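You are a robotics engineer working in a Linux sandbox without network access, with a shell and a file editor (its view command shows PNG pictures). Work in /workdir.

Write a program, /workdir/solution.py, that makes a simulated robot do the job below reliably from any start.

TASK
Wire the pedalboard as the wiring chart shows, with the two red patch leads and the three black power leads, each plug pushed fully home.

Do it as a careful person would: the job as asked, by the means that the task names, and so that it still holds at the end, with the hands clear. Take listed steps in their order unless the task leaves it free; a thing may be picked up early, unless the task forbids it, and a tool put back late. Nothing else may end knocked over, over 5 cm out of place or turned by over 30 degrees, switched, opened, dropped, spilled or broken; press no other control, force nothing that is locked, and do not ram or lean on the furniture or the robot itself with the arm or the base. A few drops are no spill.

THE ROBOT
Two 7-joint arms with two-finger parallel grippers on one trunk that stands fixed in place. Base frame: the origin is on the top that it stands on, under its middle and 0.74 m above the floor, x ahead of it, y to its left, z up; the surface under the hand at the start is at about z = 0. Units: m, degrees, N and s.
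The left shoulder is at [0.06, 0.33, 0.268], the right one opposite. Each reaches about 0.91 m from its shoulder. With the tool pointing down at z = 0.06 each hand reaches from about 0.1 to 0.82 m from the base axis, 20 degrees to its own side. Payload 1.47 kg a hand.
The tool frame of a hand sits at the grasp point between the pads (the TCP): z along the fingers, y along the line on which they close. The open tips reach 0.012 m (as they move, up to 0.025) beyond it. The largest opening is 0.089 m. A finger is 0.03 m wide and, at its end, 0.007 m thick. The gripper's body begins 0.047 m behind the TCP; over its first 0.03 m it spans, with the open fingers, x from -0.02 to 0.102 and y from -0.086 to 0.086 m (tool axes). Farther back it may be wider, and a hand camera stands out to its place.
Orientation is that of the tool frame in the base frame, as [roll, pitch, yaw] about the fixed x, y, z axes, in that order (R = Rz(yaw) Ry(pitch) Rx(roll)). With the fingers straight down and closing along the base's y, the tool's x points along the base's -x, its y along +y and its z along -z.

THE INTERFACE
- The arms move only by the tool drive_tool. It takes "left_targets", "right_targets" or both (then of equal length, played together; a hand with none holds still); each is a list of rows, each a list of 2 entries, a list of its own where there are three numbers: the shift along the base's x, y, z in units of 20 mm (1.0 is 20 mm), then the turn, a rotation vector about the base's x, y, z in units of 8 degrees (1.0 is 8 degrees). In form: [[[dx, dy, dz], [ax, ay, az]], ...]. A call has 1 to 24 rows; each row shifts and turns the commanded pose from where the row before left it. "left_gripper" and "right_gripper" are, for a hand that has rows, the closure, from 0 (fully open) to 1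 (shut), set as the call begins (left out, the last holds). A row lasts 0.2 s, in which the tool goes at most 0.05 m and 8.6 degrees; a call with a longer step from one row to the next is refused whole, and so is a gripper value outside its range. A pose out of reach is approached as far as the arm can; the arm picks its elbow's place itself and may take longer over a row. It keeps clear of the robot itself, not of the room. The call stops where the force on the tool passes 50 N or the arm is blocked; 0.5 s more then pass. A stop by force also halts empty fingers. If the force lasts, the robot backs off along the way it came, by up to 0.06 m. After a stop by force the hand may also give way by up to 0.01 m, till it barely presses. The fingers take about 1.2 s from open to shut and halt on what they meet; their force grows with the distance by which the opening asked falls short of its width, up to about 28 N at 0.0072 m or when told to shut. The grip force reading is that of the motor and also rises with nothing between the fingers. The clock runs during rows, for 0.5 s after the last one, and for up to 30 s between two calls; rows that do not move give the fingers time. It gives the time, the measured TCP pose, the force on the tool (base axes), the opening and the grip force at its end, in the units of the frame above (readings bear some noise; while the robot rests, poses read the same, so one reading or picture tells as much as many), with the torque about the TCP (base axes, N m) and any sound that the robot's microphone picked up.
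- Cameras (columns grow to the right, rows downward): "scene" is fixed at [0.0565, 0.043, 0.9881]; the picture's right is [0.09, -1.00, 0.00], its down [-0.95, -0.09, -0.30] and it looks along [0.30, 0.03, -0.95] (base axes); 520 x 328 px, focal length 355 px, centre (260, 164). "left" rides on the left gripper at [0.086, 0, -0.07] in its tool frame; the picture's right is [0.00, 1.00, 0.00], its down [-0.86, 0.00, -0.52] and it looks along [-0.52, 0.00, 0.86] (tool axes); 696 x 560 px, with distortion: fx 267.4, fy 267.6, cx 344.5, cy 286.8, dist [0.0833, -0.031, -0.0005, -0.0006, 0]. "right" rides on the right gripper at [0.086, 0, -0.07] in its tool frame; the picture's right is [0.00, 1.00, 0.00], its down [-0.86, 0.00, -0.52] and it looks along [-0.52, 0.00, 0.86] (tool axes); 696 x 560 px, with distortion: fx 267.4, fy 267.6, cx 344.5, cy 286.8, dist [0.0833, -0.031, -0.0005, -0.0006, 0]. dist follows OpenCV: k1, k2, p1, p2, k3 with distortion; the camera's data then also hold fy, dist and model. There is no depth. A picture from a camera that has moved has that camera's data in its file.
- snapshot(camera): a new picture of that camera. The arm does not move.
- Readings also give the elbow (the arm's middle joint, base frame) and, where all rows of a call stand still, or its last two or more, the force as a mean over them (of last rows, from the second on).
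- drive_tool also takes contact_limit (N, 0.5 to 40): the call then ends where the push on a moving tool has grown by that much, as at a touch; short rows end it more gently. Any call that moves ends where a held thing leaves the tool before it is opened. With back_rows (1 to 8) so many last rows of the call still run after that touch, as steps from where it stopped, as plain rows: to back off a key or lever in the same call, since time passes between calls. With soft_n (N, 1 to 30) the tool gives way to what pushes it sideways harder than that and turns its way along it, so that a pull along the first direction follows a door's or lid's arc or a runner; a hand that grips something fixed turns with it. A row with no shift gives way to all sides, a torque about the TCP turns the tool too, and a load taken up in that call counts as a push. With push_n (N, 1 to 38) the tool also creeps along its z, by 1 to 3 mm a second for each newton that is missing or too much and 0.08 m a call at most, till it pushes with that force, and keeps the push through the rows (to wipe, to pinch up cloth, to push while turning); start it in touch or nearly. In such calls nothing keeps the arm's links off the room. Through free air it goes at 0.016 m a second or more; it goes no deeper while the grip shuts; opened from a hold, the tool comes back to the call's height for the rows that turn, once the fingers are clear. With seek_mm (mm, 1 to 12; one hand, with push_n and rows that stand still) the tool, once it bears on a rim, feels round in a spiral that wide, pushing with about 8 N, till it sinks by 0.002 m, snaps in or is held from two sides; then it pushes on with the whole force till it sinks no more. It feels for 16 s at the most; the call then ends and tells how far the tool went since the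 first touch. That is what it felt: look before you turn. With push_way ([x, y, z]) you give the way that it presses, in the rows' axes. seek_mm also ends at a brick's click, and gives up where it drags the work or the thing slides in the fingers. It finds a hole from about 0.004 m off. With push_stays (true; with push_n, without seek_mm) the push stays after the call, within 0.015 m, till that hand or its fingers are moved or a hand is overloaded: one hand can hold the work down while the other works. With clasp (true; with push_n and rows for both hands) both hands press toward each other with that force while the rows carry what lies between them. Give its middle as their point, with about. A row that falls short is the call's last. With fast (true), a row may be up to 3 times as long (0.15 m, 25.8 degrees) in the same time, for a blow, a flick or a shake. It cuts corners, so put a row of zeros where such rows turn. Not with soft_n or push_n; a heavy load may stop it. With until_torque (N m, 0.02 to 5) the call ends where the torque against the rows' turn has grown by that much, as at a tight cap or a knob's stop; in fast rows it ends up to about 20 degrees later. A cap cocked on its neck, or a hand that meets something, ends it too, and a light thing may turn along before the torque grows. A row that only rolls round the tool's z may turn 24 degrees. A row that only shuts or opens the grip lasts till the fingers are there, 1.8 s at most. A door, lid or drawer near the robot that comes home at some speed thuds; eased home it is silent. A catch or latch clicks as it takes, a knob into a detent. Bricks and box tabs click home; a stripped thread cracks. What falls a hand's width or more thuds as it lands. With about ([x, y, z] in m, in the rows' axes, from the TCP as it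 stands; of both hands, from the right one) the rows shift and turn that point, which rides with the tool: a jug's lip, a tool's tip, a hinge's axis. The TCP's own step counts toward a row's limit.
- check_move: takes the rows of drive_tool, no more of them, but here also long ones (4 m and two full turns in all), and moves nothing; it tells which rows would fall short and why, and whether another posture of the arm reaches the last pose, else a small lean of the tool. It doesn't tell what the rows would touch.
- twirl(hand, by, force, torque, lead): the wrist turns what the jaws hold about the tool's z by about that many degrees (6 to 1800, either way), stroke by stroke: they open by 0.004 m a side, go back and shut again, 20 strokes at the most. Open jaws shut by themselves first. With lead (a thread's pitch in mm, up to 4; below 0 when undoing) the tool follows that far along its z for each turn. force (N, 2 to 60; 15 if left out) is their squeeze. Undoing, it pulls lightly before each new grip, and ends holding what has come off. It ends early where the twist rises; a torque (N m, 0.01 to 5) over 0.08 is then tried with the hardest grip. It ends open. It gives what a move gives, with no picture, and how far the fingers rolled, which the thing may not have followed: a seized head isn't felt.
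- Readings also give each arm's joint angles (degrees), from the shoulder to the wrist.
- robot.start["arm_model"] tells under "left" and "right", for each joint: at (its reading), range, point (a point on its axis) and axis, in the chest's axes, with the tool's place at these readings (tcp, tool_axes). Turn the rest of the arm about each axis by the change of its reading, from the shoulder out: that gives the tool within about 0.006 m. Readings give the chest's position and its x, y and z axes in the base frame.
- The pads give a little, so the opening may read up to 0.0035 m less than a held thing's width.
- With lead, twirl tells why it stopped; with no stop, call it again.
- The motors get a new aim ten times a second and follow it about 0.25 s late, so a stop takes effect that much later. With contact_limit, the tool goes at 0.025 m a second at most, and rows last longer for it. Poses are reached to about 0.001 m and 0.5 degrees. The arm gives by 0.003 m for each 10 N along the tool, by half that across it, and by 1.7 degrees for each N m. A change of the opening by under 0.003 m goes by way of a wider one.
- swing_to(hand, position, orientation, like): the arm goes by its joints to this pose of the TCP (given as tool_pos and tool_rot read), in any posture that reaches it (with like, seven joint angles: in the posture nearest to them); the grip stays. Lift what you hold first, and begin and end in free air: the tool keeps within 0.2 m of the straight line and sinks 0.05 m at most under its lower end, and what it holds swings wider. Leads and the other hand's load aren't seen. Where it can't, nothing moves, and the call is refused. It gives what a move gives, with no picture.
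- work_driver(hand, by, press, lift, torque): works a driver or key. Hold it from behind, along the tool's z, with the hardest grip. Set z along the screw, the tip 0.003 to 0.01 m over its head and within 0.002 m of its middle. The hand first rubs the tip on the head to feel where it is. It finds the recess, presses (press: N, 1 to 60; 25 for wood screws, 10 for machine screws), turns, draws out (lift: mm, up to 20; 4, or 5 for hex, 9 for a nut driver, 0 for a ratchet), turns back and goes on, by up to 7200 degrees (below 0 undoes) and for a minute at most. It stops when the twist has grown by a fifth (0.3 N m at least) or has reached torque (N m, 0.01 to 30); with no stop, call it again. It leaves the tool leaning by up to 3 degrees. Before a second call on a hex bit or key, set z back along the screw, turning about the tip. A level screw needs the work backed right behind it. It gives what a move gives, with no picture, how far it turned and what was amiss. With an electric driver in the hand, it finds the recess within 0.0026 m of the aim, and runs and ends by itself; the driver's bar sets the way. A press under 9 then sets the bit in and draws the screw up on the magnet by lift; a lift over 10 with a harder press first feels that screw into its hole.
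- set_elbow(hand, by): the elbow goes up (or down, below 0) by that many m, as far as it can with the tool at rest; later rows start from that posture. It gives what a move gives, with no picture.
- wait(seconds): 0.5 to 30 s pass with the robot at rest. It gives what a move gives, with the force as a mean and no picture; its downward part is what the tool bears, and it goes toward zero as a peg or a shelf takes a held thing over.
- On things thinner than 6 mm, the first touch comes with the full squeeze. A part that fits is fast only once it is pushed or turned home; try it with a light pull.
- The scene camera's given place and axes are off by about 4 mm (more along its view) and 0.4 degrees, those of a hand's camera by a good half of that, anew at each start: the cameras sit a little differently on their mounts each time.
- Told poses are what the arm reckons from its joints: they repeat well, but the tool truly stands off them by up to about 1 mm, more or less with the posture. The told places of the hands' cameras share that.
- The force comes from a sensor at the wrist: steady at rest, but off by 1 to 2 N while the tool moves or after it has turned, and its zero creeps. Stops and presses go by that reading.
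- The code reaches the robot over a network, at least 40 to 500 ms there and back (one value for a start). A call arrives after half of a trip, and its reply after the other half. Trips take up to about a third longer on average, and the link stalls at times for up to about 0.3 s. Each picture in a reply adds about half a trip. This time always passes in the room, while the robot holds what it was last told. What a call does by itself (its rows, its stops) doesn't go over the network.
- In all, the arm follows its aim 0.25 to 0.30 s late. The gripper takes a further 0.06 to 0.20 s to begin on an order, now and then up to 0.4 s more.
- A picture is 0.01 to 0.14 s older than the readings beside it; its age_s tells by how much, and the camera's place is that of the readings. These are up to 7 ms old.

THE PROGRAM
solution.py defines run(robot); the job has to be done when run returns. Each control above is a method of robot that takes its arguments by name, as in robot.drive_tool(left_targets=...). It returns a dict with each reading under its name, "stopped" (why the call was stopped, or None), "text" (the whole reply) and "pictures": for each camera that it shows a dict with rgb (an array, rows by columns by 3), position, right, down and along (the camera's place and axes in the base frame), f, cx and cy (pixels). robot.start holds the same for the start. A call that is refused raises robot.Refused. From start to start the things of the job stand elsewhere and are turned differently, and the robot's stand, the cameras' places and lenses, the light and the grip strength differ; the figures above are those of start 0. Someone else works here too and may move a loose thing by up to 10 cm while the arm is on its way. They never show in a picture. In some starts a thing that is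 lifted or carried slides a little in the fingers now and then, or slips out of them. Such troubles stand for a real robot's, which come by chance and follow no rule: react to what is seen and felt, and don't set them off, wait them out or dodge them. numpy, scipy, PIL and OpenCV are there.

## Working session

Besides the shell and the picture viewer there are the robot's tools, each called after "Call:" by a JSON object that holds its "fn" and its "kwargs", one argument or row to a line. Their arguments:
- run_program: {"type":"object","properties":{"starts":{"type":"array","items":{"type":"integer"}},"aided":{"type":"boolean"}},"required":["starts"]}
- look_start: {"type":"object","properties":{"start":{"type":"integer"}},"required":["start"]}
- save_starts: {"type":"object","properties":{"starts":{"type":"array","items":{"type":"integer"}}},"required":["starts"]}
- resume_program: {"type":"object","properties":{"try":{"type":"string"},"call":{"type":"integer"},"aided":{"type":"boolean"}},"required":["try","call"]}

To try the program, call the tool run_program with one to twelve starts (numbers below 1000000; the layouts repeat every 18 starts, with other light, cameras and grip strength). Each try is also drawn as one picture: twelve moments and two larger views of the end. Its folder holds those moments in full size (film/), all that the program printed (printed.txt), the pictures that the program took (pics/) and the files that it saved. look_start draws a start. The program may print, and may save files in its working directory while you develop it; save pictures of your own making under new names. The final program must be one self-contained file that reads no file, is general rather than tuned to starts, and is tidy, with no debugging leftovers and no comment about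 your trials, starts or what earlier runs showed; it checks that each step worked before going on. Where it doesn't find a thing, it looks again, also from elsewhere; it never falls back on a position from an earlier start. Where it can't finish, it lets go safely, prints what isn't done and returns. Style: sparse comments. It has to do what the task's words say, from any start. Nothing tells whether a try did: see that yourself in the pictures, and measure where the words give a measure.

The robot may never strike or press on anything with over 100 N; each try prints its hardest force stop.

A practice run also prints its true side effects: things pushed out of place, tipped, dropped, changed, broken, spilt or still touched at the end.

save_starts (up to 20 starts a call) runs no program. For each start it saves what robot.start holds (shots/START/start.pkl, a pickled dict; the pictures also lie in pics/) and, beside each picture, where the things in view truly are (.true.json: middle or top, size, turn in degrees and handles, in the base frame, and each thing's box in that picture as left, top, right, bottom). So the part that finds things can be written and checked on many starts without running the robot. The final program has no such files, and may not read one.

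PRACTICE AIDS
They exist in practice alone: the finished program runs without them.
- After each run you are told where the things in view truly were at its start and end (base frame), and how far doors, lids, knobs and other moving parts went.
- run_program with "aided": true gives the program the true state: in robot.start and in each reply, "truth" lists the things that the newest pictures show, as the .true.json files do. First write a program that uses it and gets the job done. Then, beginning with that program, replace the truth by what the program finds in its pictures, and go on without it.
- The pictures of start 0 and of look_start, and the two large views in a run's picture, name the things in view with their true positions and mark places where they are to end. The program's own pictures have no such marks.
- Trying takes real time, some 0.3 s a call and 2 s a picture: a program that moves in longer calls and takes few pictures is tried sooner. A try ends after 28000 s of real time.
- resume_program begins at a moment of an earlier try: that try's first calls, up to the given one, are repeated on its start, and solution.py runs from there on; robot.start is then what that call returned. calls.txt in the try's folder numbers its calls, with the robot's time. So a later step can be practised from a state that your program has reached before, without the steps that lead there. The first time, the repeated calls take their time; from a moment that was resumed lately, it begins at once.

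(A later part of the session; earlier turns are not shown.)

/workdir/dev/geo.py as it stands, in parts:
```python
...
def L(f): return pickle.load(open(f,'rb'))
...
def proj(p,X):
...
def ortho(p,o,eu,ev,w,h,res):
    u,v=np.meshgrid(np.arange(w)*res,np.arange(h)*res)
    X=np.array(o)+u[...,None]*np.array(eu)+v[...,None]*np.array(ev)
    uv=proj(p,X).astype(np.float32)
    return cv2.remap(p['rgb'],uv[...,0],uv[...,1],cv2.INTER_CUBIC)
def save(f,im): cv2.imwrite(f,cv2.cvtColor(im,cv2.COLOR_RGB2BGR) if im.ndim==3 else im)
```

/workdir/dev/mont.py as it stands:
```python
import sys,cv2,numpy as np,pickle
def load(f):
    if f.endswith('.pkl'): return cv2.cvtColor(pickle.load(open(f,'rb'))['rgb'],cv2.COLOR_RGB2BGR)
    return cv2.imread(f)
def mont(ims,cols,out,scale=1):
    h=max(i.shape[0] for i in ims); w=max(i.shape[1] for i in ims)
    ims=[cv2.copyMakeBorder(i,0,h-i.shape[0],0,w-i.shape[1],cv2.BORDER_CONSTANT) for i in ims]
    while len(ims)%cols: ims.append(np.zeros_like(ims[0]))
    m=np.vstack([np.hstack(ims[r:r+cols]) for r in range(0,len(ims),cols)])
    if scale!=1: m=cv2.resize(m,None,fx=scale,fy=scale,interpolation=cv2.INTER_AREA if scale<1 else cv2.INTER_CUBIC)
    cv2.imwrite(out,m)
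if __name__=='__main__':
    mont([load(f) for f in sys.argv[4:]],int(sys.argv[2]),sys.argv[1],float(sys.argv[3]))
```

View /workdir/v/a.png

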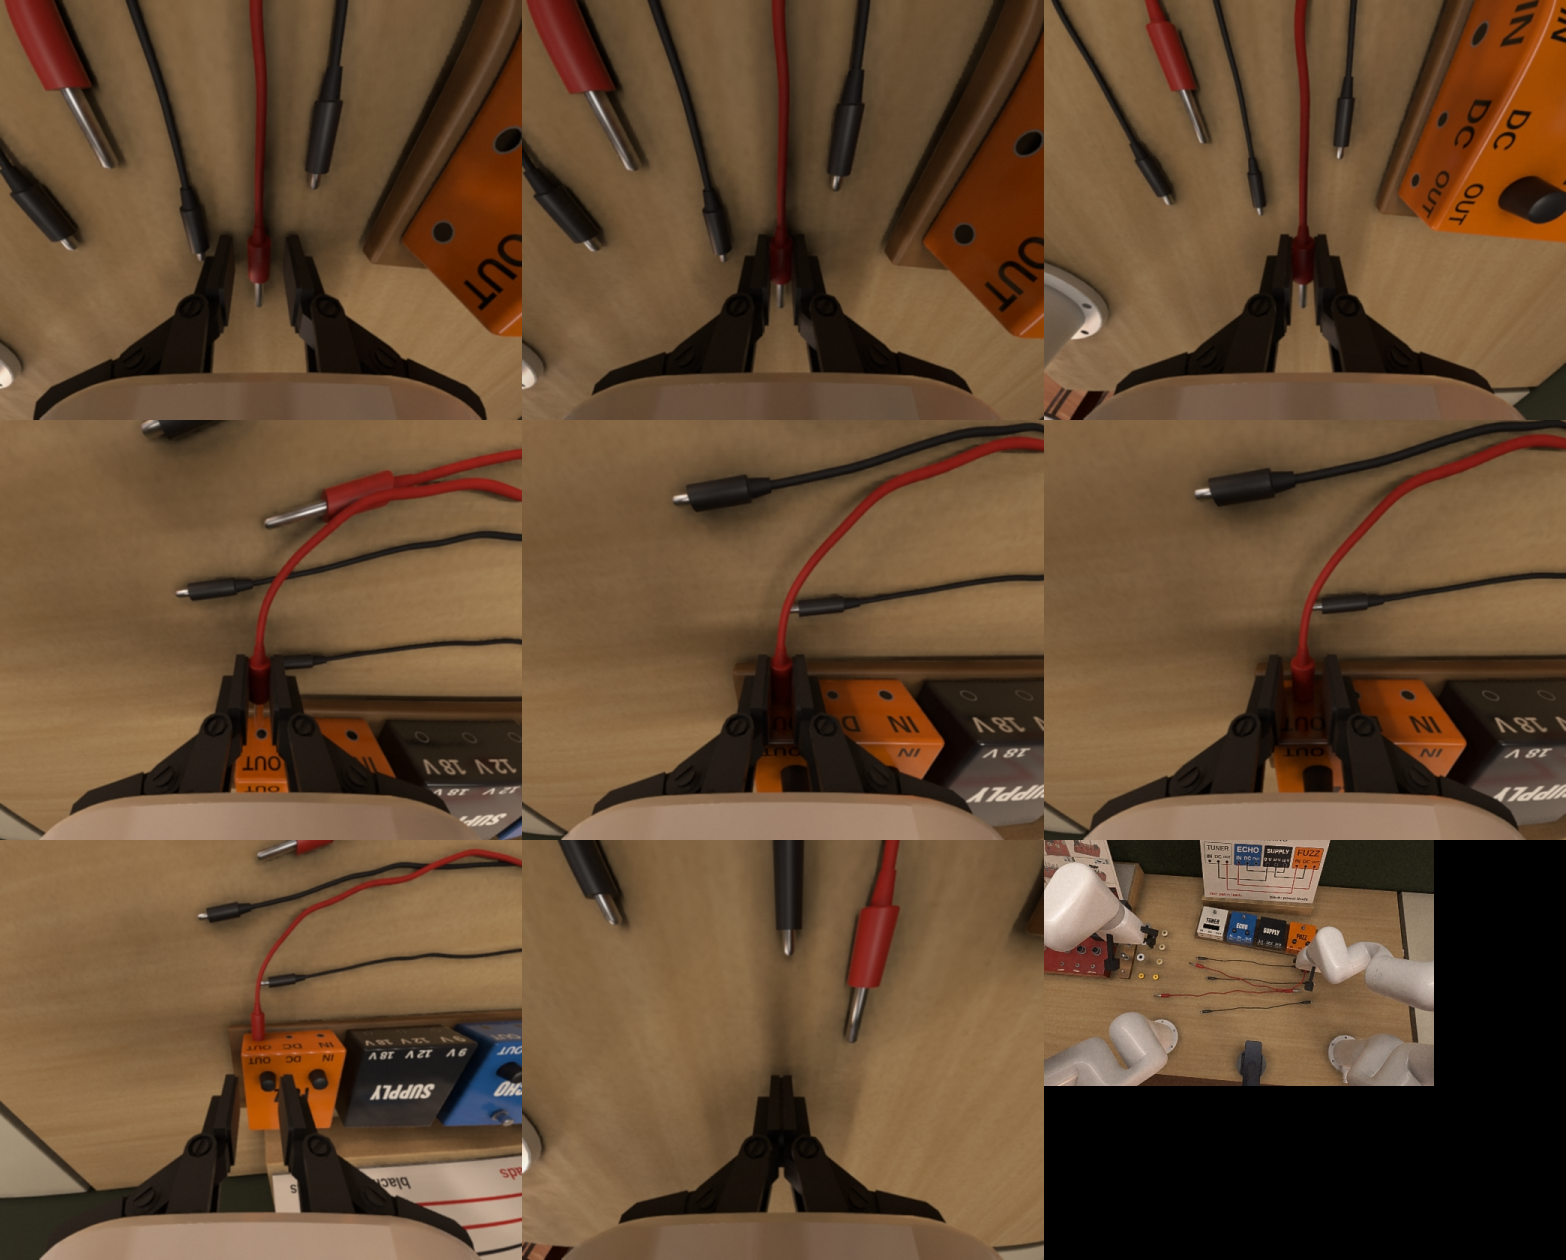

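View /workdir/runs/003_start0/film.png

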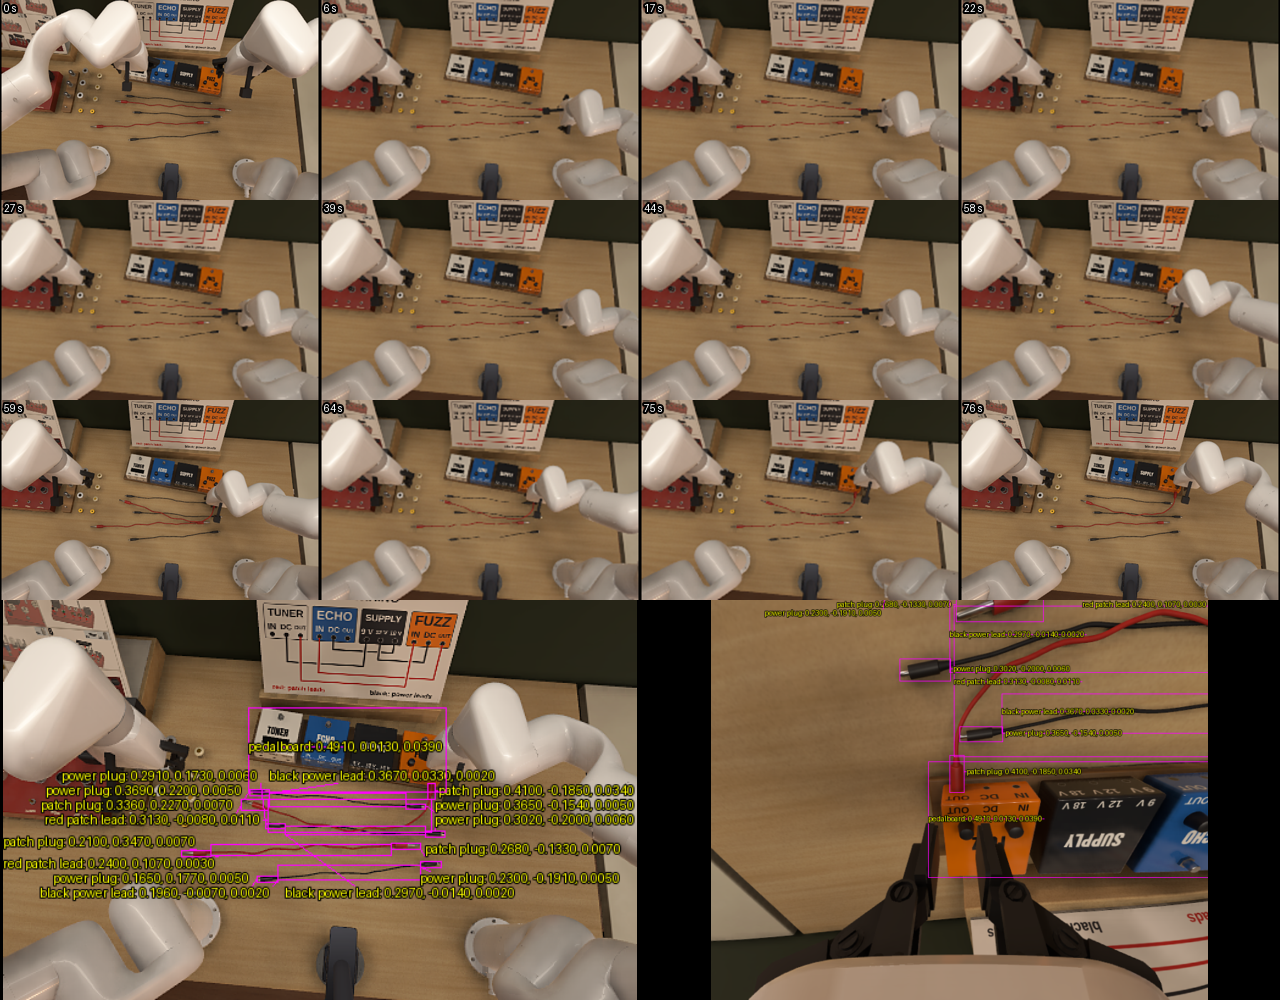

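```bash
cd /workdir; grep -m1 stopped runs/003_start0/printed.txt; grep -o 'gap [0-9.]*' runs/003_start0/printed.txt | uniq | head -12 | tr '\n' ' '
cat > dev/base.py <<'E'
import numpy as np, cv2, pickle, time
from scipy.spatial.transform import Rotation as Rot

def rz(a): return Rot.from_euler('z',a,degrees=True).as_matrix()
def ry(a): return Rot.from_euler('y',a,degrees=True).as_matrix()
DOWN=np.diag([-1.,1,-1])
def tool(yaw=0,pitch=0): return rz(yaw)@ry(-pitch)@DOWN

class Bot:
    def __init__(s,robot):
        s.r=robot; s.last=robot.start; s.n=0
        s.cmd={h:s.pose(h) for h in('left','right')}
    def pose(s,h):
        return np.array(s.last[h+'_tool_pos']), Rot.from_euler('xyz',s.last[h+'_tool_rot'],degrees=True).as_matrix()
    def rows(s,h,p,R,step=0.04,turn=8):
        p0,R0=s.cmd[h]
        d=np.array(p)-p0; w=Rot.from_matrix(R@R0.T).as_rotvec(degrees=True)
        n=int(max(1,np.ceil(np.linalg.norm(d)/step),np.ceil(np.linalg.norm(w)/turn)))
        return [[list(d/n/0.02),list(w/n/8)]]*n
    def extra(s): return [l for l in s.last['text'].split('\n') if not l.startswith(('left_','right_','chest','time','left joints','right joints','stopped in'))]
    def move(s,h,p,R,grip=None,step=0.04,still=0,quiet=False,**k):
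        rows=s.rows(h,p,R,step)+[[[0,0,0],[0,0,0]]]*still
        s.cmd[h]=(np.array(p,float),R)
        while rows:
            a={h+'_targets':rows[:24]}; rows=rows[24:]
            if grip is not None: a[h+'_gripper']=grip
            s.last=s.r.drive_tool(**a,**k)
            if not quiet: print('move',h,np.round(p,4),'->',s.last[h+'_tool_pos'],s.last[h+'_tool_rot'],(s.last['stopped'] or '')[:40],'F',s.last[h+'_wrist_force'],'gap',s.last[h+'_finger_gap'],'t',s.last['time_s'],s.extra())
            if s.last['stopped']:
                s.cmd[h]=s.pose(h); break
        return s.last
    def snap(s,cam,name):
        r=s.r.snapshot(camera=cam)
        d=dict(r['pictures'][cam]); d['state']={k:v for k,v in s.last.items() if k not in('pictures','text','arm_model')}
        d['truth']=r.get('truth')
        pickle.dump(d,open(name+'.pkl','wb'))
        return d
E
cat dev/base.py > solution.py; cat >> solution.py <<'E'

def run(robot):
    b=Bot(robot)
    h='right'
    b.move('left',[0.3,0.35,0.33],tool())
    n=rz(-6.4)@[1,0,0]; t=rz(-6.4)@[0,1,0]; R=tool(-6.4); Z=np.array([0,0,1.])
    def F(): 
        f=np.array(b.last['right_wrist_force']); return np.round([f@n,f@t,f[2]],1)
    for name,G,J,gz,reach,pin in [('power',[0.365,-0.1495],np.array([0.4103,-0.1506,0.035]),0.0055,0.029,0.010),('patch',[0.338,-0.221],np.array([0.4069,-0.1833,0.035]),0.007,0.049,0.030)]:
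        b.move(h,[*G,0.12],tool(-90),grip=0.68)
        b.move(h,[*G,0.04],tool(-90))
        b.move(h,[*G,0.0268],tool(-90),step=0.01,contact_limit=5)
        b.snap(h,name+'pre')
        b.move(h,[*G,0.0268],tool(-90),grip=1)
        b.move(h,[*G,0.08],tool(-90))
        T=J+[0,0,0.0268-gz]+t*0.001-Z*0.0005
        b.move(h,T-n*(reach+0.015)+[0,0,0.02],R)
        b.move(h,T-n*(reach+0.006),R)
        b.snap(h,name+'held')
        for dy,dz in [(0,0),(2,0),(4,0),(6,0),(-2,0),(-4,0),(-6,0),(0,2),(0,4),(0,-2),(0,-4)]:
            T2=T+t*dy/1000+Z*dz/1000
            b.move(h,T2-n*(reach+0.004),R,quiet=True)
            f0=F()
            r=b.move(h,T2-n*(reach-min(pin-0.004,0.015)),R,step=0.0015,contact_limit=5,quiet=True)
            p=b.pose(h)[0]-T
            print(name,dy,dz,'depth',np.round(np.array([p@n+reach,p@t,p[2]])*1000,1),'F',F()-f0,bool(r['stopped']),b.extra())
            b.move(h,b.cmd[h][0]-n*((b.cmd[h][0]-T)@n+reach+0.004),R,step=0.005,quiet=True)
        b.move(h,T-n*(reach+0.003),R,quiet=True)
        for d in list(np.arange(0,pin-0.008,0.004))+list(np.arange(pin-0.007,pin+0.008,0.001)):
            r=b.move(h,T-n*(reach-d),R,quiet=True)
            p=b.pose(h)[0]-T
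            print(name,round(d*1000,1),'depth',np.round(np.array([p@n+reach,p@t,p[2]])*1000,1),'F',F(),b.extra())
        b.snap(h,name+'in')
        print([x for x in b.snap('scene','s')['truth'] if x['name']=='pedalboard' or x['centre'][2]>0.02])
        if name=='power':
            for d in np.arange(pin+0.006,-0.006,-0.001):
                r=b.move(h,T-n*(reach-d),R,quiet=True)
                p=b.pose(h)[0]-T
                print(name,round(d*1000,1),'depth',np.round(np.array([p@n+reach,p@t,p[2]])*1000,1),'F',F(),b.extra())
            b.move(h,T-n*(reach+0.02)+Z*0.02,R)
            b.move(h,[*G,0.07],tool(-90))
            b.move(h,[*G,0.028],tool(-90))
        p,R2=b.pose(h)
        b.move(h,p,R2,grip=0.72)
        b.move(h,p+[0,0,0.1],R2)
        b.snap(h,name+'after')
E
```

```text
move right [ 0.3   -0.3    0.005] -> [0.3004, -0.3002, 0.0128] [-180.0, 0.2, 90.2] stopped in row 14 (right hand): the force on the tool changed by as much as was asked; the commanded pose now lies on the row's line, as far along as the tool got F [-0.3, 0.7, 0.7] gap 0.0888 t 11.0 [] 2.21
gap 0.0888 gap 0.0621 gap 0.0447 gap 0.036 gap 0.0267 gap 0.018 gap 0.0117 gap 0.0 gap 0.0309 gap 0.0141 gap 0.0243 
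```

Call:
{"fn": "run_program", "kwargs": {
  "starts": [0],
  "aided": true
}}

```text
start 0: the program ran to its end; ended at 186 s after 160 calls; force stops 0; side effects: none; picture: runs/004_start0/film.png
truly, at the start (base frame, m): red patch lead middle [0.338, 0.01, 0.003]; patch plug middle [0.338, 0.252, 0.007], turned 7.0 degrees; patch plug middle [0.338, -0.232, 0.007], turned 174.0 degrees; red patch lead middle [0.24, 0.107, 0.003]; patch plug middle [0.21, 0.347, 0.007], turned 17.0 degrees; patch plug middle [0.268, -0.133, 0.007], turned 172.0 degrees; black power lead middle [0.367, 0.033, 0.002]; power plug middle [0.369, 0.22, 0.005], turned 179.0 degrees; power plug middle [0.365, -0.154, 0.005], turned 0.0 degrees; black power lead middle [0.297, -0.014, 0.002]; power plug middle [0.292, 0.173, 0.005], turned -179.0 degrees; power plug middle [0.303, -0.2, 0.005], turned 2.0 degrees; black power lead middle [0.196, -0.007, 0.002]; power plug middle [0.165, 0.177, 0.005], turned -171.0 degrees; power plug middle [0.23, -0.191, 0.005], turned 11.0 degrees; pedalboard middle [0.487, 0.014, 0.039], turned -96.0 degrees
truly, at the end (base frame, m): red patch lead middle [0.308, -0.004, 0.011]; patch plug middle [0.337, 0.23, 0.007], turned -14.0 degrees; patch plug middle [0.401, -0.182, 0.034], turned -91.0 degrees; red patch lead middle [0.24, 0.107, 0.003]; patch plug middle [0.21, 0.347, 0.007], turned 14.0 degrees; patch plug middle [0.268, -0.133, 0.007], turned -174.0 degrees; black power lead middle [0.328, -0.003, 0.003]; power plug middle [0.365, 0.175, 0.006], turned 163.0 degrees; power plug middle [0.388, -0.149, 0.014], turned 111.0 degrees; black power lead middle [0.296, -0.014, 0.002]; power plug middle [0.291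, 0.173, 0.006], turned 178.0 degrees; power plug middle [0.302, -0.201, 0.006], turned 6.0 degrees; black power lead middle [0.196, -0.007, 0.002]; power plug middle [0.165, 0.177, 0.005], turned -171.0 degrees; power plug middle [0.23, -0.191, 0.005], turned 11.0 degrees; pedalboard middle [0.488, 0.014, 0.039], turned -96.0 degrees
[ 0.3524 -0.1762  0.0543] -> [0.3527, -0.1759, 0.0544] [-180.0, 0.0, 173.6]  F [0.6, -1.0, -0.7] gap 0.0141 t 110.1 []
patch 0 0 depth [14.6 -0.3 -0.5] F [-3.5  2.6 -1.7] False []
patch 2 0 depth [16.4  0.3 -0.7] F [-2.  -1.4 -2. ] False []
patch 4 0 depth [ 7.8  1.8 -0.7] F [-1.  -1.6  0.2] True []
patch 6 0 depth [ 6.   6.5 -0.3] F [0.3 0.8 0. ] True []
patch -2 0 depth [ 7.5 -1.1  0.1] F [-1.9  1.2 -1.4] True []
patch -4 0 depth [ 6.  -5.3  0.1] F [-0.9  0.6  0. ] True []
patch -6 0 depth [ 6.2 -6.1  0.3] F [-1.2  0.  -0.1] True []
patch 0 2 depth [ 6.9 -0.7  1.1] F [-1.5  1.  -2.6] True []
patch 0 4 depth [5.8 0.8 4.8] F [-0.9  0.  -0.7] True []
patch 0 -2 depth [ 8.8 -0.4 -1.5] F [0.3 0.  1. ] True []
patch 0 -4 depth [ 6.8 -0.4 -3.8] F [-1.2 -0.2  0. ] True []
patch 0.0 depth [-0.5  0.1 -0.4] F [-0.2  0.1 -0.4] []
patch 4.0 depth [ 3.9  0.4 -0.4] F [-0.   0.1 -0.7] []
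patch 8.0 depth [ 8.   0.3 -0.6] F [-0.2 -0.3 -0.3] []
patch 12.0 depth [12.3  0.1 -0.8] F [-0.5 -0.3 -1.1] []
patch 16.0 depth [14.8  0.2 -0.8] F [-1.1 -0.5 -2.5] []
patch 20.0 depth [18.4  0.1 -0.7] F [-4.6 -1.  -1.4] []
patch 23.0 depth [21.7  0.3 -1.1] F [-2.6 -1.2 -2.1] []
patch 24.0 depth [22.5  0.1 -0.9] F [-2.7 -1.2 -1.4] []
patch 25.0 depth [23.2  0.  -0.9] F [-3.3 -0.9 -1.5] []
patch 26.0 depth [24.  -0.1 -0.9] F [-5.3 -1.1 -0.7] []
patch 27.0 depth [24.2 -0.1 -0.9] F [-6.4 -1.  -0.3] []
patch 28.0 depth [24.9  0.3 -0.8] F [-8.  -1.6  0.7] []
patch 29.0 depth [25.2  0.4 -0.7] F [-8.9 -1.7  0.9] []
patch 30.0 depth [25.9 -0.1 -0.7] F [-10.7  -0.3   1.4] []
patch 31.0 depth [26.2 -0.1 -0.7] F [-11.4  -0.4   1.6] []
patch 32.0 depth [28.1  0.1 -0.9] F [-8.8 -0.4  0.2] []
patch 33.0 depth [29.5  0.  -0.9] F [-9.  -1.8  1. ] []
patch 34.0 depth [30.7  0.2 -0.9] F [-8.5 -1.5  1.2] []
patch 35.0 depth [30.9  0.1 -0.9] F [-8.8 -1.3  1. ] []
patch 36.0 depth [31.9 -0.  -1. ] F [-8.7 -1.7  1.2] []
patch 37.0 depth [33.1  0.  -1. ] F [-9.1 -0.   0.8] []
[{'name': 'patch plug', 'centre': [0.401, -0.182, 0.034], 'size': [0.014, 0.014, 0.068], 'yaw': -62.0, 'tilt': 90, 'foot_top_z': [0.027, 0.041]}, {'name': 'pedalboard', 'centre': [0.488, 0.014, 0.039], 'size': [0.48, 0.128, 0.078], 'yaw': -96.0, 'tilt': 0, 'foot_top_z': [0.0, 0.078]}]
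move right [ 0.3912 -0.1805  0.0533] -> [0.3913, -0.1793, 0.0535] [180.0, -0.2, 173.8]  F [0.0, 0.0, 0.2] gap 0.0243 t 184.1 []
move right [ 0.3912 -0.1805  0.1533] -> [0.3906, -0.1798, 0.1527] [179.9, -0.1, 173.7]  F [-0.6, 0.0, -0.7] gap 0.0243 t 185.3 []
```

```bash
cd /workdir/runs/004_start0; grep -v '^patch' printed.txt | cut -c1-260;  python3 ../../dev/mont.py ../../v/a.png 3 0.75 powerpre.pkl powerheld.pkl powerin.pkl powerafter.pkl patchheld.pkl patchin.pkl patchafter.pkl
```

```text
move left [0.3  0.35 0.33] -> [0.3008, 0.3497, 0.3309] [-180.0, 0.0, 180.0]  F [0.3, -0.2, 0.3] gap 0.0888 t 2.6 []
move right [ 0.365  -0.1495  0.12  ] -> [0.3655, -0.1496, 0.12] [-179.8, 0.2, 89.8]  F [-0.3, 1.0, -0.1] gap 0.0285 t 5.6 []
move right [ 0.365  -0.1495  0.04  ] -> [0.3654, -0.1503, 0.0397] [-179.9, 0.1, 89.9]  F [-0.5, 0.9, 0.0] gap 0.0285 t 6.6 []
move right [ 0.365  -0.1495  0.0268] -> [0.3654, -0.1499, 0.0329] [179.8, 0.0, 90.0] stopped in row 2 (right hand): the force F [0.2, -0.4, 0.0] gap 0.0285 t 7.9 []
move right [ 0.365  -0.1495  0.0268] -> [0.3667, -0.1498, 0.0301] [179.5, -0.2, 89.7]  F [-0.3, -2.6, 8.0] gap 0.0105 t 9.4 []
move right [ 0.365  -0.1495  0.08  ] -> [0.3646, -0.1501, 0.0797] [-179.6, 0.1, 89.9]  F [0.0, -0.7, -0.5] gap 0.0105 t 10.5 []
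move right [ 0.3667 -0.1447  0.0758] -> [0.3669, -0.1448, 0.0756] [-179.6, 0.1, 173.5]  F [0.9, -0.6, -0.3] gap 0.0105 t 13.3 []
move right [ 0.3756 -0.1457  0.0558] -> [0.3764, -0.1465, 0.0553] [-179.6, 0.1, 173.3]  F [0.6, -0.9, -0.3] gap 0.0105 t 14.2 []
power 0 0 depth [ 2.3 -0.7 -0.4] F [-2.5  0.9  0. ] True []
power 2 0 depth [ 2.4  1.8 -0.1] F [-2.3 -0.6  0.6] True []
power 4 0 depth [ 2.5  3.7 -0.2] F [-1.6  0.7 -0.2] True []
power 6 0 depth [ 2.3  5.7 -0.3] F [-1.7 -0.2  0.4] True []
power -2 0 depth [ 2.5 -1.9  0.5] F [-1.1  0.4  0.6] True []
power -4 0 depth [ 2.3 -4.1 -0.4] F [-1.8 -0.9  1. ] True []
power -6 0 depth [ 2.2 -6.5 -0.2] F [-1.8  0.8  0.9] True []
power 0 2 depth [2.7 0.1 2.5] F [0.5 0.  0.5] True []
power 0 4 depth [4.1 0.1 3.6] F [-2.8  1.4 -3.1] False []
power 0 -2 depth [ 2.3 -0.9 -2.5] F [-0.7  0.5  0.2] True []
power 0 -4 depth [ 2.7  0.1 -4.4] F [-0.6  0.9 -0.5] True []
power 0.0 depth [-0.2  0.9  0.9] F [ 0.   0.5 -0.3] []
power 3.0 depth [2.8 0.6 0.9] F [-2.1  1.4  0.1] []
power 4.0 depth [2.8 0.6 0.8] F [-3.5  0.4  0.8] []
power 5.0 depth [3.4 0.5 1.6] F [-4.8  0.1  2.3] []
power 6.0 depth [3.6 0.5 1.6] F [-7.  -0.4  3.3] []
power 7.0 depth [3.8 0.3 1.7] F [-9.5  1.1  3.9] []
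power 8.0 depth [3.9 0.3 1.8] F [-9.5  1.   4. ] []
power 9.0 depth [4.1 0.3 2. ] F [-12.    0.8   4.9] []
power 10.0 depth [4.3 0.4 2.1] F [-15.2  -0.1   8.3] []
power 11.0 depth [4.4 0.5 2.2] F [-17.4  -0.8   9.6] []
power 12.0 depth [4.6 0.5 2.3] F [-19.5  -1.2  10.8] []
power 13.0 depth [4.8 0.6 2. ] F [-21.4  -1.5  11.8] []
power 14.0 depth [9.4 0.1 1.8] F [-12.8  -0.6   7.3] []
power 15.0 depth [9.8 0.2 1.9] F [-12.5  -0.5   7.3] []
power 16.0 depth [10.9  0.3  2.1] F [-12.5  -0.7   8. ] []
power 17.0 depth [12.   0.2  2.3] F [-12.9  -0.7   8.1] ['heard: snap']
power 18.0 depth [12.2  0.2  2.3] F [-14.5  -0.5   8.9] []
[{'name': 'power plug', 'centre': [0.396, -0.148, 0.032], 'size': [0.011, 0.011, 0.048], 'yaw': 123.0, 'tilt': 97, 'foot_top_z': [0.022, 0.041]}, {'name': 'pedalboard', 'centre': [0.488, 0.014, 0.039], 'size': [0.48, 0.128, 0.078], 'yaw': -96.0, 'tilt': 0, 'fo
power 16.0 depth [12.1  0.3  2.3] F [-10.2  -1.6   7. ] []
power 15.0 depth [12.   0.3  2.2] F [-8.2 -1.3  6.1] []
power 14.0 depth [12.   0.2  2.2] F [-6.3 -1.1  4.9] []
power 13.0 depth [12.   0.2  2.2] F [-4.4 -0.8  4.1] []
power 12.0 depth [11.9  0.2  2.2] F [-2.7 -0.5  2.9] []
power 11.0 depth [11.8  0.3  2.2] F [ 0.4 -2.   2.1] []
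power 10.0 depth [11.8  0.3  2.2] F [ 0.5 -2.1  2.1] []
power 9.0 depth [11.7  0.3  2.2] F [ 2.6 -1.7  1. ] []
power 8.0 depth [11.6  0.3  2.3] F [ 5.2 -1.1  0. ] []
power 7.0 depth [11.6  0.3  2.5] F [ 7.1 -0.6 -0.7] []
power 6.0 depth [10.7  0.3  3.6] F [ 7.3 -0.8  0.9] []
power 5.0 depth [8.  1.9 5.9] F [ 2.2 -1.5  7.3] []
power 4.0 depth [7.2 2.  6.2] F [-0.   0.4  1.5] []
power 3.0 depth [6.6 1.9 5.3] F [2.5 0.3 8.3] []
power 2.0 depth [6.3 1.8 5. ] F [2.9 0.  9.6] []
power 1.0 depth [4.  1.4 4.5] F [2.4 1.  7.5] []
power -0.0 depth [3.9 1.4 4.3] F [2.6 0.6 8.2] []
power -1.0 depth [2.6 1.8 4. ] F [2.4 0.1 7.6] []
power -2.0 depth [1.4 1.5 3.7] F [2.2 0.2 7.5] []
power -3.0 depth [0.1 1.3 3.2] F [1.9 1.  5.6] []
power -4.0 depth [-0.6  1.2  3.2] F [1.8 0.9 5.9] []
power -5.0 depth [-1.8  1.1  3.1] F [2.  0.9 5.6] []
move right [ 0.3617 -0.1441  0.0758] -> [0.3609, -0.145, 0.0748] [-179.9, -0.1, 173.5]  F [0.1, 0.3, -0.9] gap 0.0 t 93.8 []
move right [ 0.365  -0.1495  0.07  ] -> [0.3649, -0.1492, 0.07] [-179.8, -0.3, 89.8]  F [-0.7, 1.3, -0.9] gap 0.0 t 96.7 []
move right [ 0.365  -0.1495  0.028 ] -> [0.3658, -0.1494, 0.03] [-179.9, -0.3, 89.9]  F [0.9, 1.3, 3.7] gap 0.0 t 97.7 []
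move right [ 0.3658 -0.1494  0.03  ] -> [0.362, -0.1495, 0.0298] [179.9, -0.3, 90.0]  F [-9.5, 0.7, 5.6] gap 0.0243 t 99.1 []
move right [ 0.3658 -0.1494  0.13  ] -> [0.366, -0.1503, 0.1294] [179.9, -0.4, 89.9]  F [-0.3, 1.4, -0.3] gap 0.0249 t 100.3 ['heard: pop']
move right [ 0.338 -0.221  0.12 ] -> [0.3374, -0.2214, 0.1194] [179.9, -0.5, 89.8]  F [-0.4, 1.5, -0.3] gap 0.0279 t 101.5 []
move right [ 0.338 -0.221  0.04 ] -> [0.3388, -0.2215, 0.0402] [-179.9, -0.3, 89.8]  F [-0.6, 1.0, 0.5] gap 0.0279 t 102.5 []
move right [ 0.338  -0.221   0.0268] -> [0.3382, -0.2217, 0.0269] [180.0, -0.4, 89.8]  F [-0.2, 0.1, 0.2] gap 0.0279 t 103.7 []
move right [ 0.338  -0.221   0.0268] -> [0.3378, -0.2219, 0.0265] [-180.0, -0.3, 89.8]  F [-0.1, -0.3, -0.2] gap 0.0141 t 105.4 []
move right [ 0.338 -0.221  0.08 ] -> [0.3384, -0.2216, 0.0797] [-180.0, -0.3, 89.8]  F [-0.1, 0.0, -0.8] gap 0.0141 t 106.4 []
move right [ 0.3434 -0.1752  0.0743] -> [0.3436, -0.1748, 0.0738] [-179.9, -0.1, 173.7]  F [0.4, -0.9, 0.0] gap 0.0141 t 109.2 []
move right [ 0.3524 -0.1762  0.0543] -> [0.3527, -0.1759, 0.0544] [-180.0, 0.0, 173.6]  F [0.6, -1.0, -0.7] gap 0.0141 t 110.1 []
[{'name': 'patch plug', 'centre': [0.401, -0.182, 0.034], 'size': [0.014, 0.014, 0.068], 'yaw': -62.0, 'tilt': 90, 'foot_top_z': [0.027, 0.041]}, {'name': 'pedalboard', 'centre': [0.488, 0.014, 0.039], 'size': [0.48, 0.128, 0.078], 'yaw': -96.0, 'tilt': 0, 'fo
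move right [ 0.3912 -0.1805  0.0533] -> [0.3913, -0.1793, 0.0535] [180.0, -0.2, 173.8]  F [0.0, 0.0, 0.2] gap 0.0243 t 184.1 []
move right [ 0.3912 -0.1805  0.1533] -> [0.3906, -0.1798, 0.1527] [179.9, -0.1, 173.7]  F [-0.6, 0.0, -0.7] gap 0.0243 t 185.3 []
```

View /workdir/v/a.png

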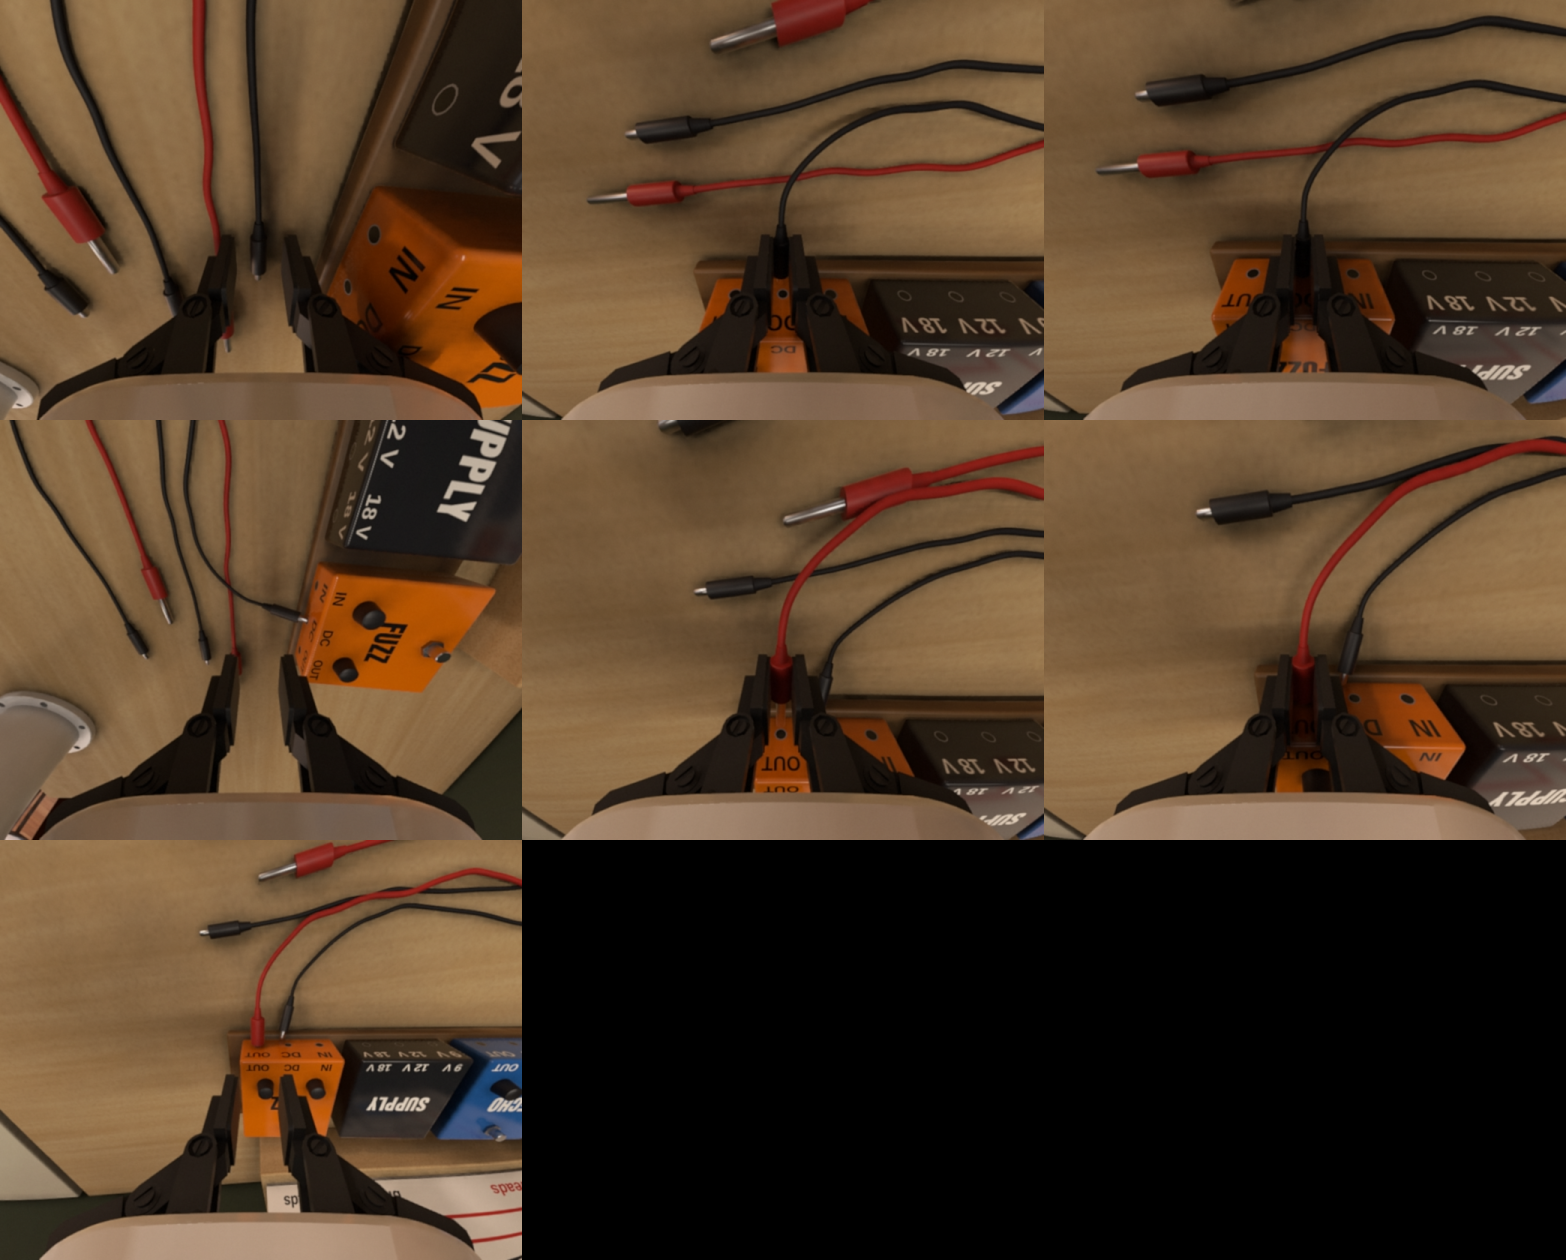

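```bash
cd /workdir; python3 dev/mont.py v/a.png 5 0.45 $(for i in 1 2 3 4 5 6 7 8 9 10 11 13 14 16 17; do echo shots/$i/pics/000_right.png; done) $(for i in 1 2 5 11 16; do echo shots/$i/pics/000_left.png; done)
```

```text
(no output)
```

View /workdir/v/a.png

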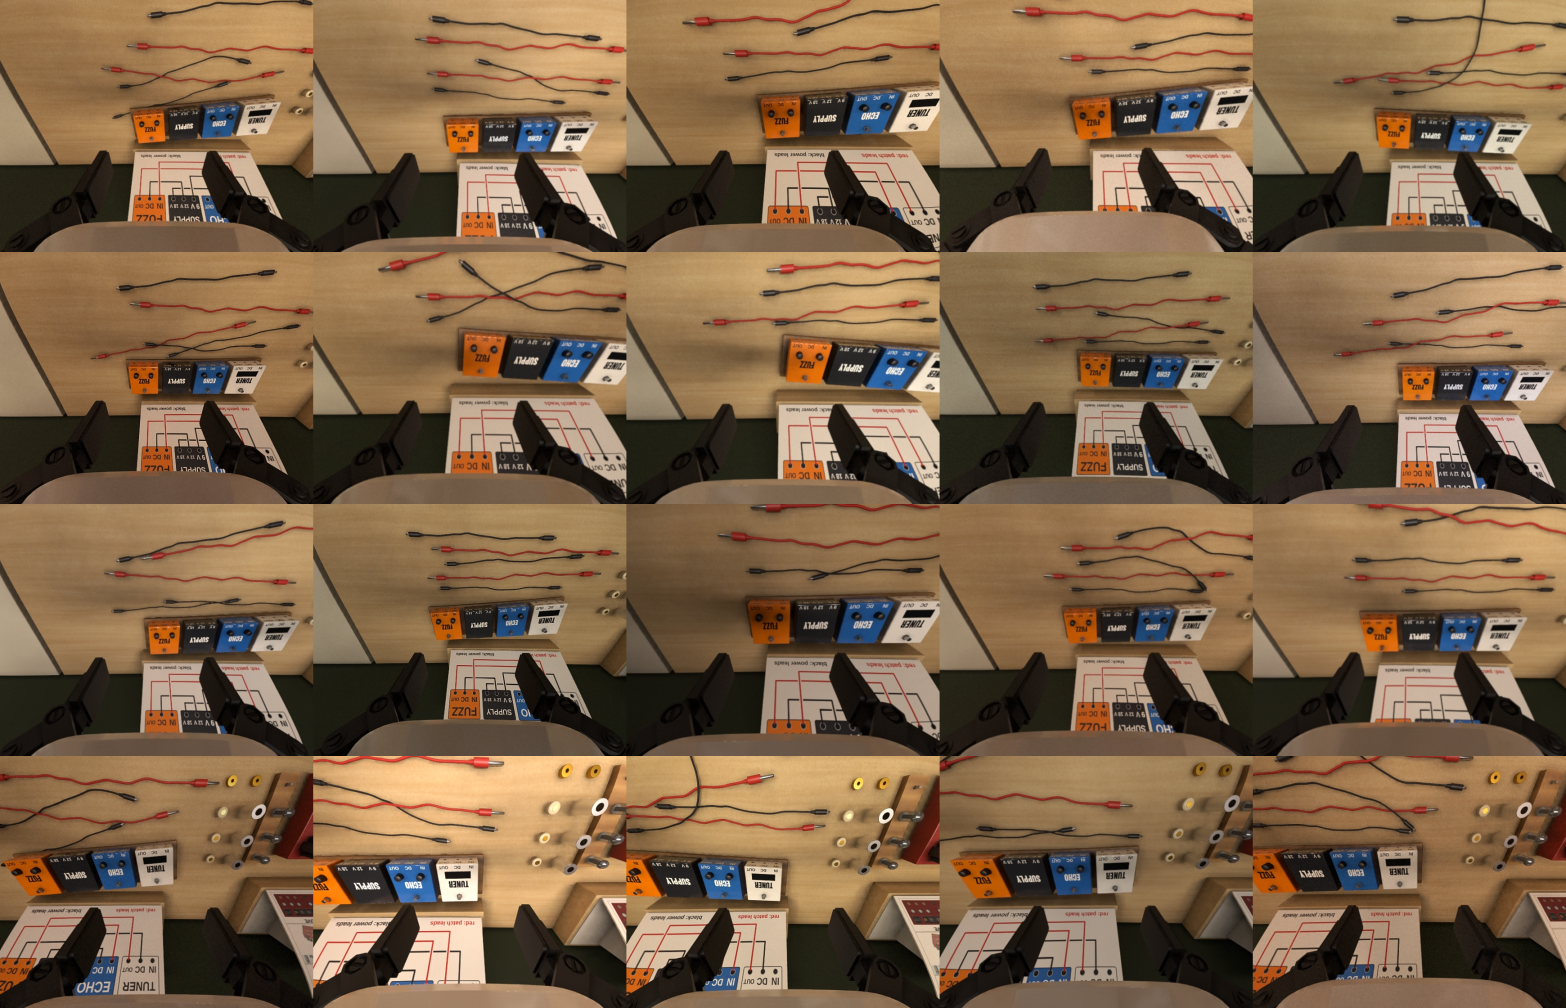

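```bash
cd /workdir; cat > /tmp/a.py <<'E'
import sys,json; sys.path.insert(0,'/workdir/dev')
from geo import *
for i in [0,1,2,4,11,14,15,17]:
    d=L(f'shots/{i}/start.pkl')
    T=json.load(open(f'shots/{i}/pics/000_right.true.json'))['things']
    B=[t for t in T if t['name']=='pedalboard'][0]
    a=np.radians(B['yaw']+90); n=np.array([np.cos(a),np.sin(a),0]); t=np.array([-n[1],n[0],0]); c=np.array(B['centre'])*[1,1,0]
    for cam in('right','left'):
        p=d['pictures'][cam]; out=[]
        def col(X):
            uv=proj(p,np.array(X)).round().astype(int); ok=(uv[:,0]>=0)&(uv[:,0]<696)&(uv[:,1]>=0)&(uv[:,1]<330)
            return np.median(p['rgb'][uv[ok,1],uv[ok,0]],0).astype(int).tolist() if ok.any() else None
        g=np.mgrid[-0.04:0.04:20j,-0.04:0.04:20j].reshape(2,-1).T
        for k in range(4):
            out.append(col(c+t*(1.5-k)*0.1146+g[:,:1]*n+g[:,1:]*t+[0,0,0.064]))
        out.append(col(c-0.15*n+g[:,:1]*n+g[:,1:]*t*3))
        for nm in('patch plug','power plug'):
            out.append(col([x['centre']+np.array([0,-np.sign(x['centre'][1])*0.008*(nm[1]=='a'),0]) for x in T if x['name']==nm]))
        print(i,cam[0],*out)
E
python3 /tmp/a.py
```

```text
0 r [172, 158, 141] [26, 63, 105] [26, 24, 23] [160, 75, 5] [122, 94, 62] [123, 46, 40] [41, 35, 32]
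0 l [186, 169, 150] [30, 68, 111] [27, 25, 24] [169, 78, 2] [129, 98, 65] [138, 47, 41] [53, 45, 42]
1 r [200, 179, 156] [35, 78, 124] [37, 33, 32] [214, 101, 9] [171, 131, 86] [144, 40, 28] [42, 30, 19]
1 l [171, 153, 138] [30, 67, 110] [29, 25, 25] [178, 82, 1] [144, 110, 73] [136, 33, 21] [30, 23, 19]
2 r [224, 207, 189] [46, 96, 158] [48, 44, 43] [226, 113, 15] [188, 149, 104] [180, 61, 51] [53, 45, 40]
2 l [254, 246, 222] [52, 110, 178] [48, 43, 42] [254, 127, 10] [218, 171, 117] [196, 53, 39] [58, 49, 43]
4 r [207, 188, 166] [38, 86, 142] [37, 34, 33] [179, 82, 5] [192, 152, 101] [173, 49, 37] [52, 40, 31]
4 l [175, 174, 162] [29, 76, 131] [24, 25, 26] [157, 79, 0] [160, 137, 94] [171, 79, 73] [55, 55, 53]
11 r [168, 155, 141] [30, 75, 126] [39, 38, 37] [204, 99, 16] [169, 134, 93] [157, 42, 33] [36, 29, 24]
11 l [150, 138, 124] [28, 67, 111] [28, 26, 26] [183, 87, 2] [149, 118, 80] [135, 45, 37] [57, 53, 49]
14 r [203, 185, 168] [30, 72, 121] [28, 25, 25] [117, 54, 2] [139, 108, 74] [114, 26, 19] [33, 29, 26]
14 l [230, 198, 165] [38, 78, 119] [30, 25, 22] [127, 54, 0] [163, 119, 73] [142, 43, 30] [42, 32, 21]
15 r [154, 145, 131] [23, 60, 102] [22, 21, 21] [118, 55, 3] [134, 108, 72] [127, 57, 51] [26, 21, 18]
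15 l [205, 188, 168] [36, 83, 134] [32, 30, 29] [165, 77, 1] [187, 149, 98] [184, 70, 60] [61, 55, 51]
17 r [189, 172, 155] [37, 83, 137] [40, 37, 36] [198, 95, 6] [164, 128, 88] [166, 58, 50] [57, 51, 48]
17 l [194, 184, 171] [35, 84, 142] [33, 32, 34] [203, 102, 2] [163, 132, 93] [191, 82, 74] [93, 89, 85]
```

```bash
cd /workdir; cat > /tmp/a.py <<'E'
import sys; sys.path.insert(0,'/workdir/dev')
from geo import *
D='/workdir/runs/002_start0/'
P={n:L(D+n+'.pkl') for n in 'chart over front frontL frontR top plug1 plug2'.split()}
a=np.radians(-6.4); n=np.array([np.cos(a),np.sin(a),0]); t=np.array([-n[1],n[0],0]); Z=np.array([0,0,1.])
c=np.array([0.4298,0.0202,0])
r=1/3000
ims=[ortho(P[k],c+t*0.25+Z*0.075,-t,-Z,1500,225,r) for k in('front','frontL','frontR')]
ims+=[ortho(P[k],c+t*0.25+Z*0.064+n*0.12,-t,-n,1500,390,r) for k in('top',)]
for im in ims:
    for x in range(0,1500,30): cv2.line(im,(x,0),(x,12 if x%150 else 25),(255,255,0))
    for y in range(0,im.shape[0],30): cv2.line(im,(0,y),(15,y),(255,255,0))
save('/workdir/v/a.png',np.vstack(ims))
E
python3 /tmp/a.py
```

```text
(no output)
```

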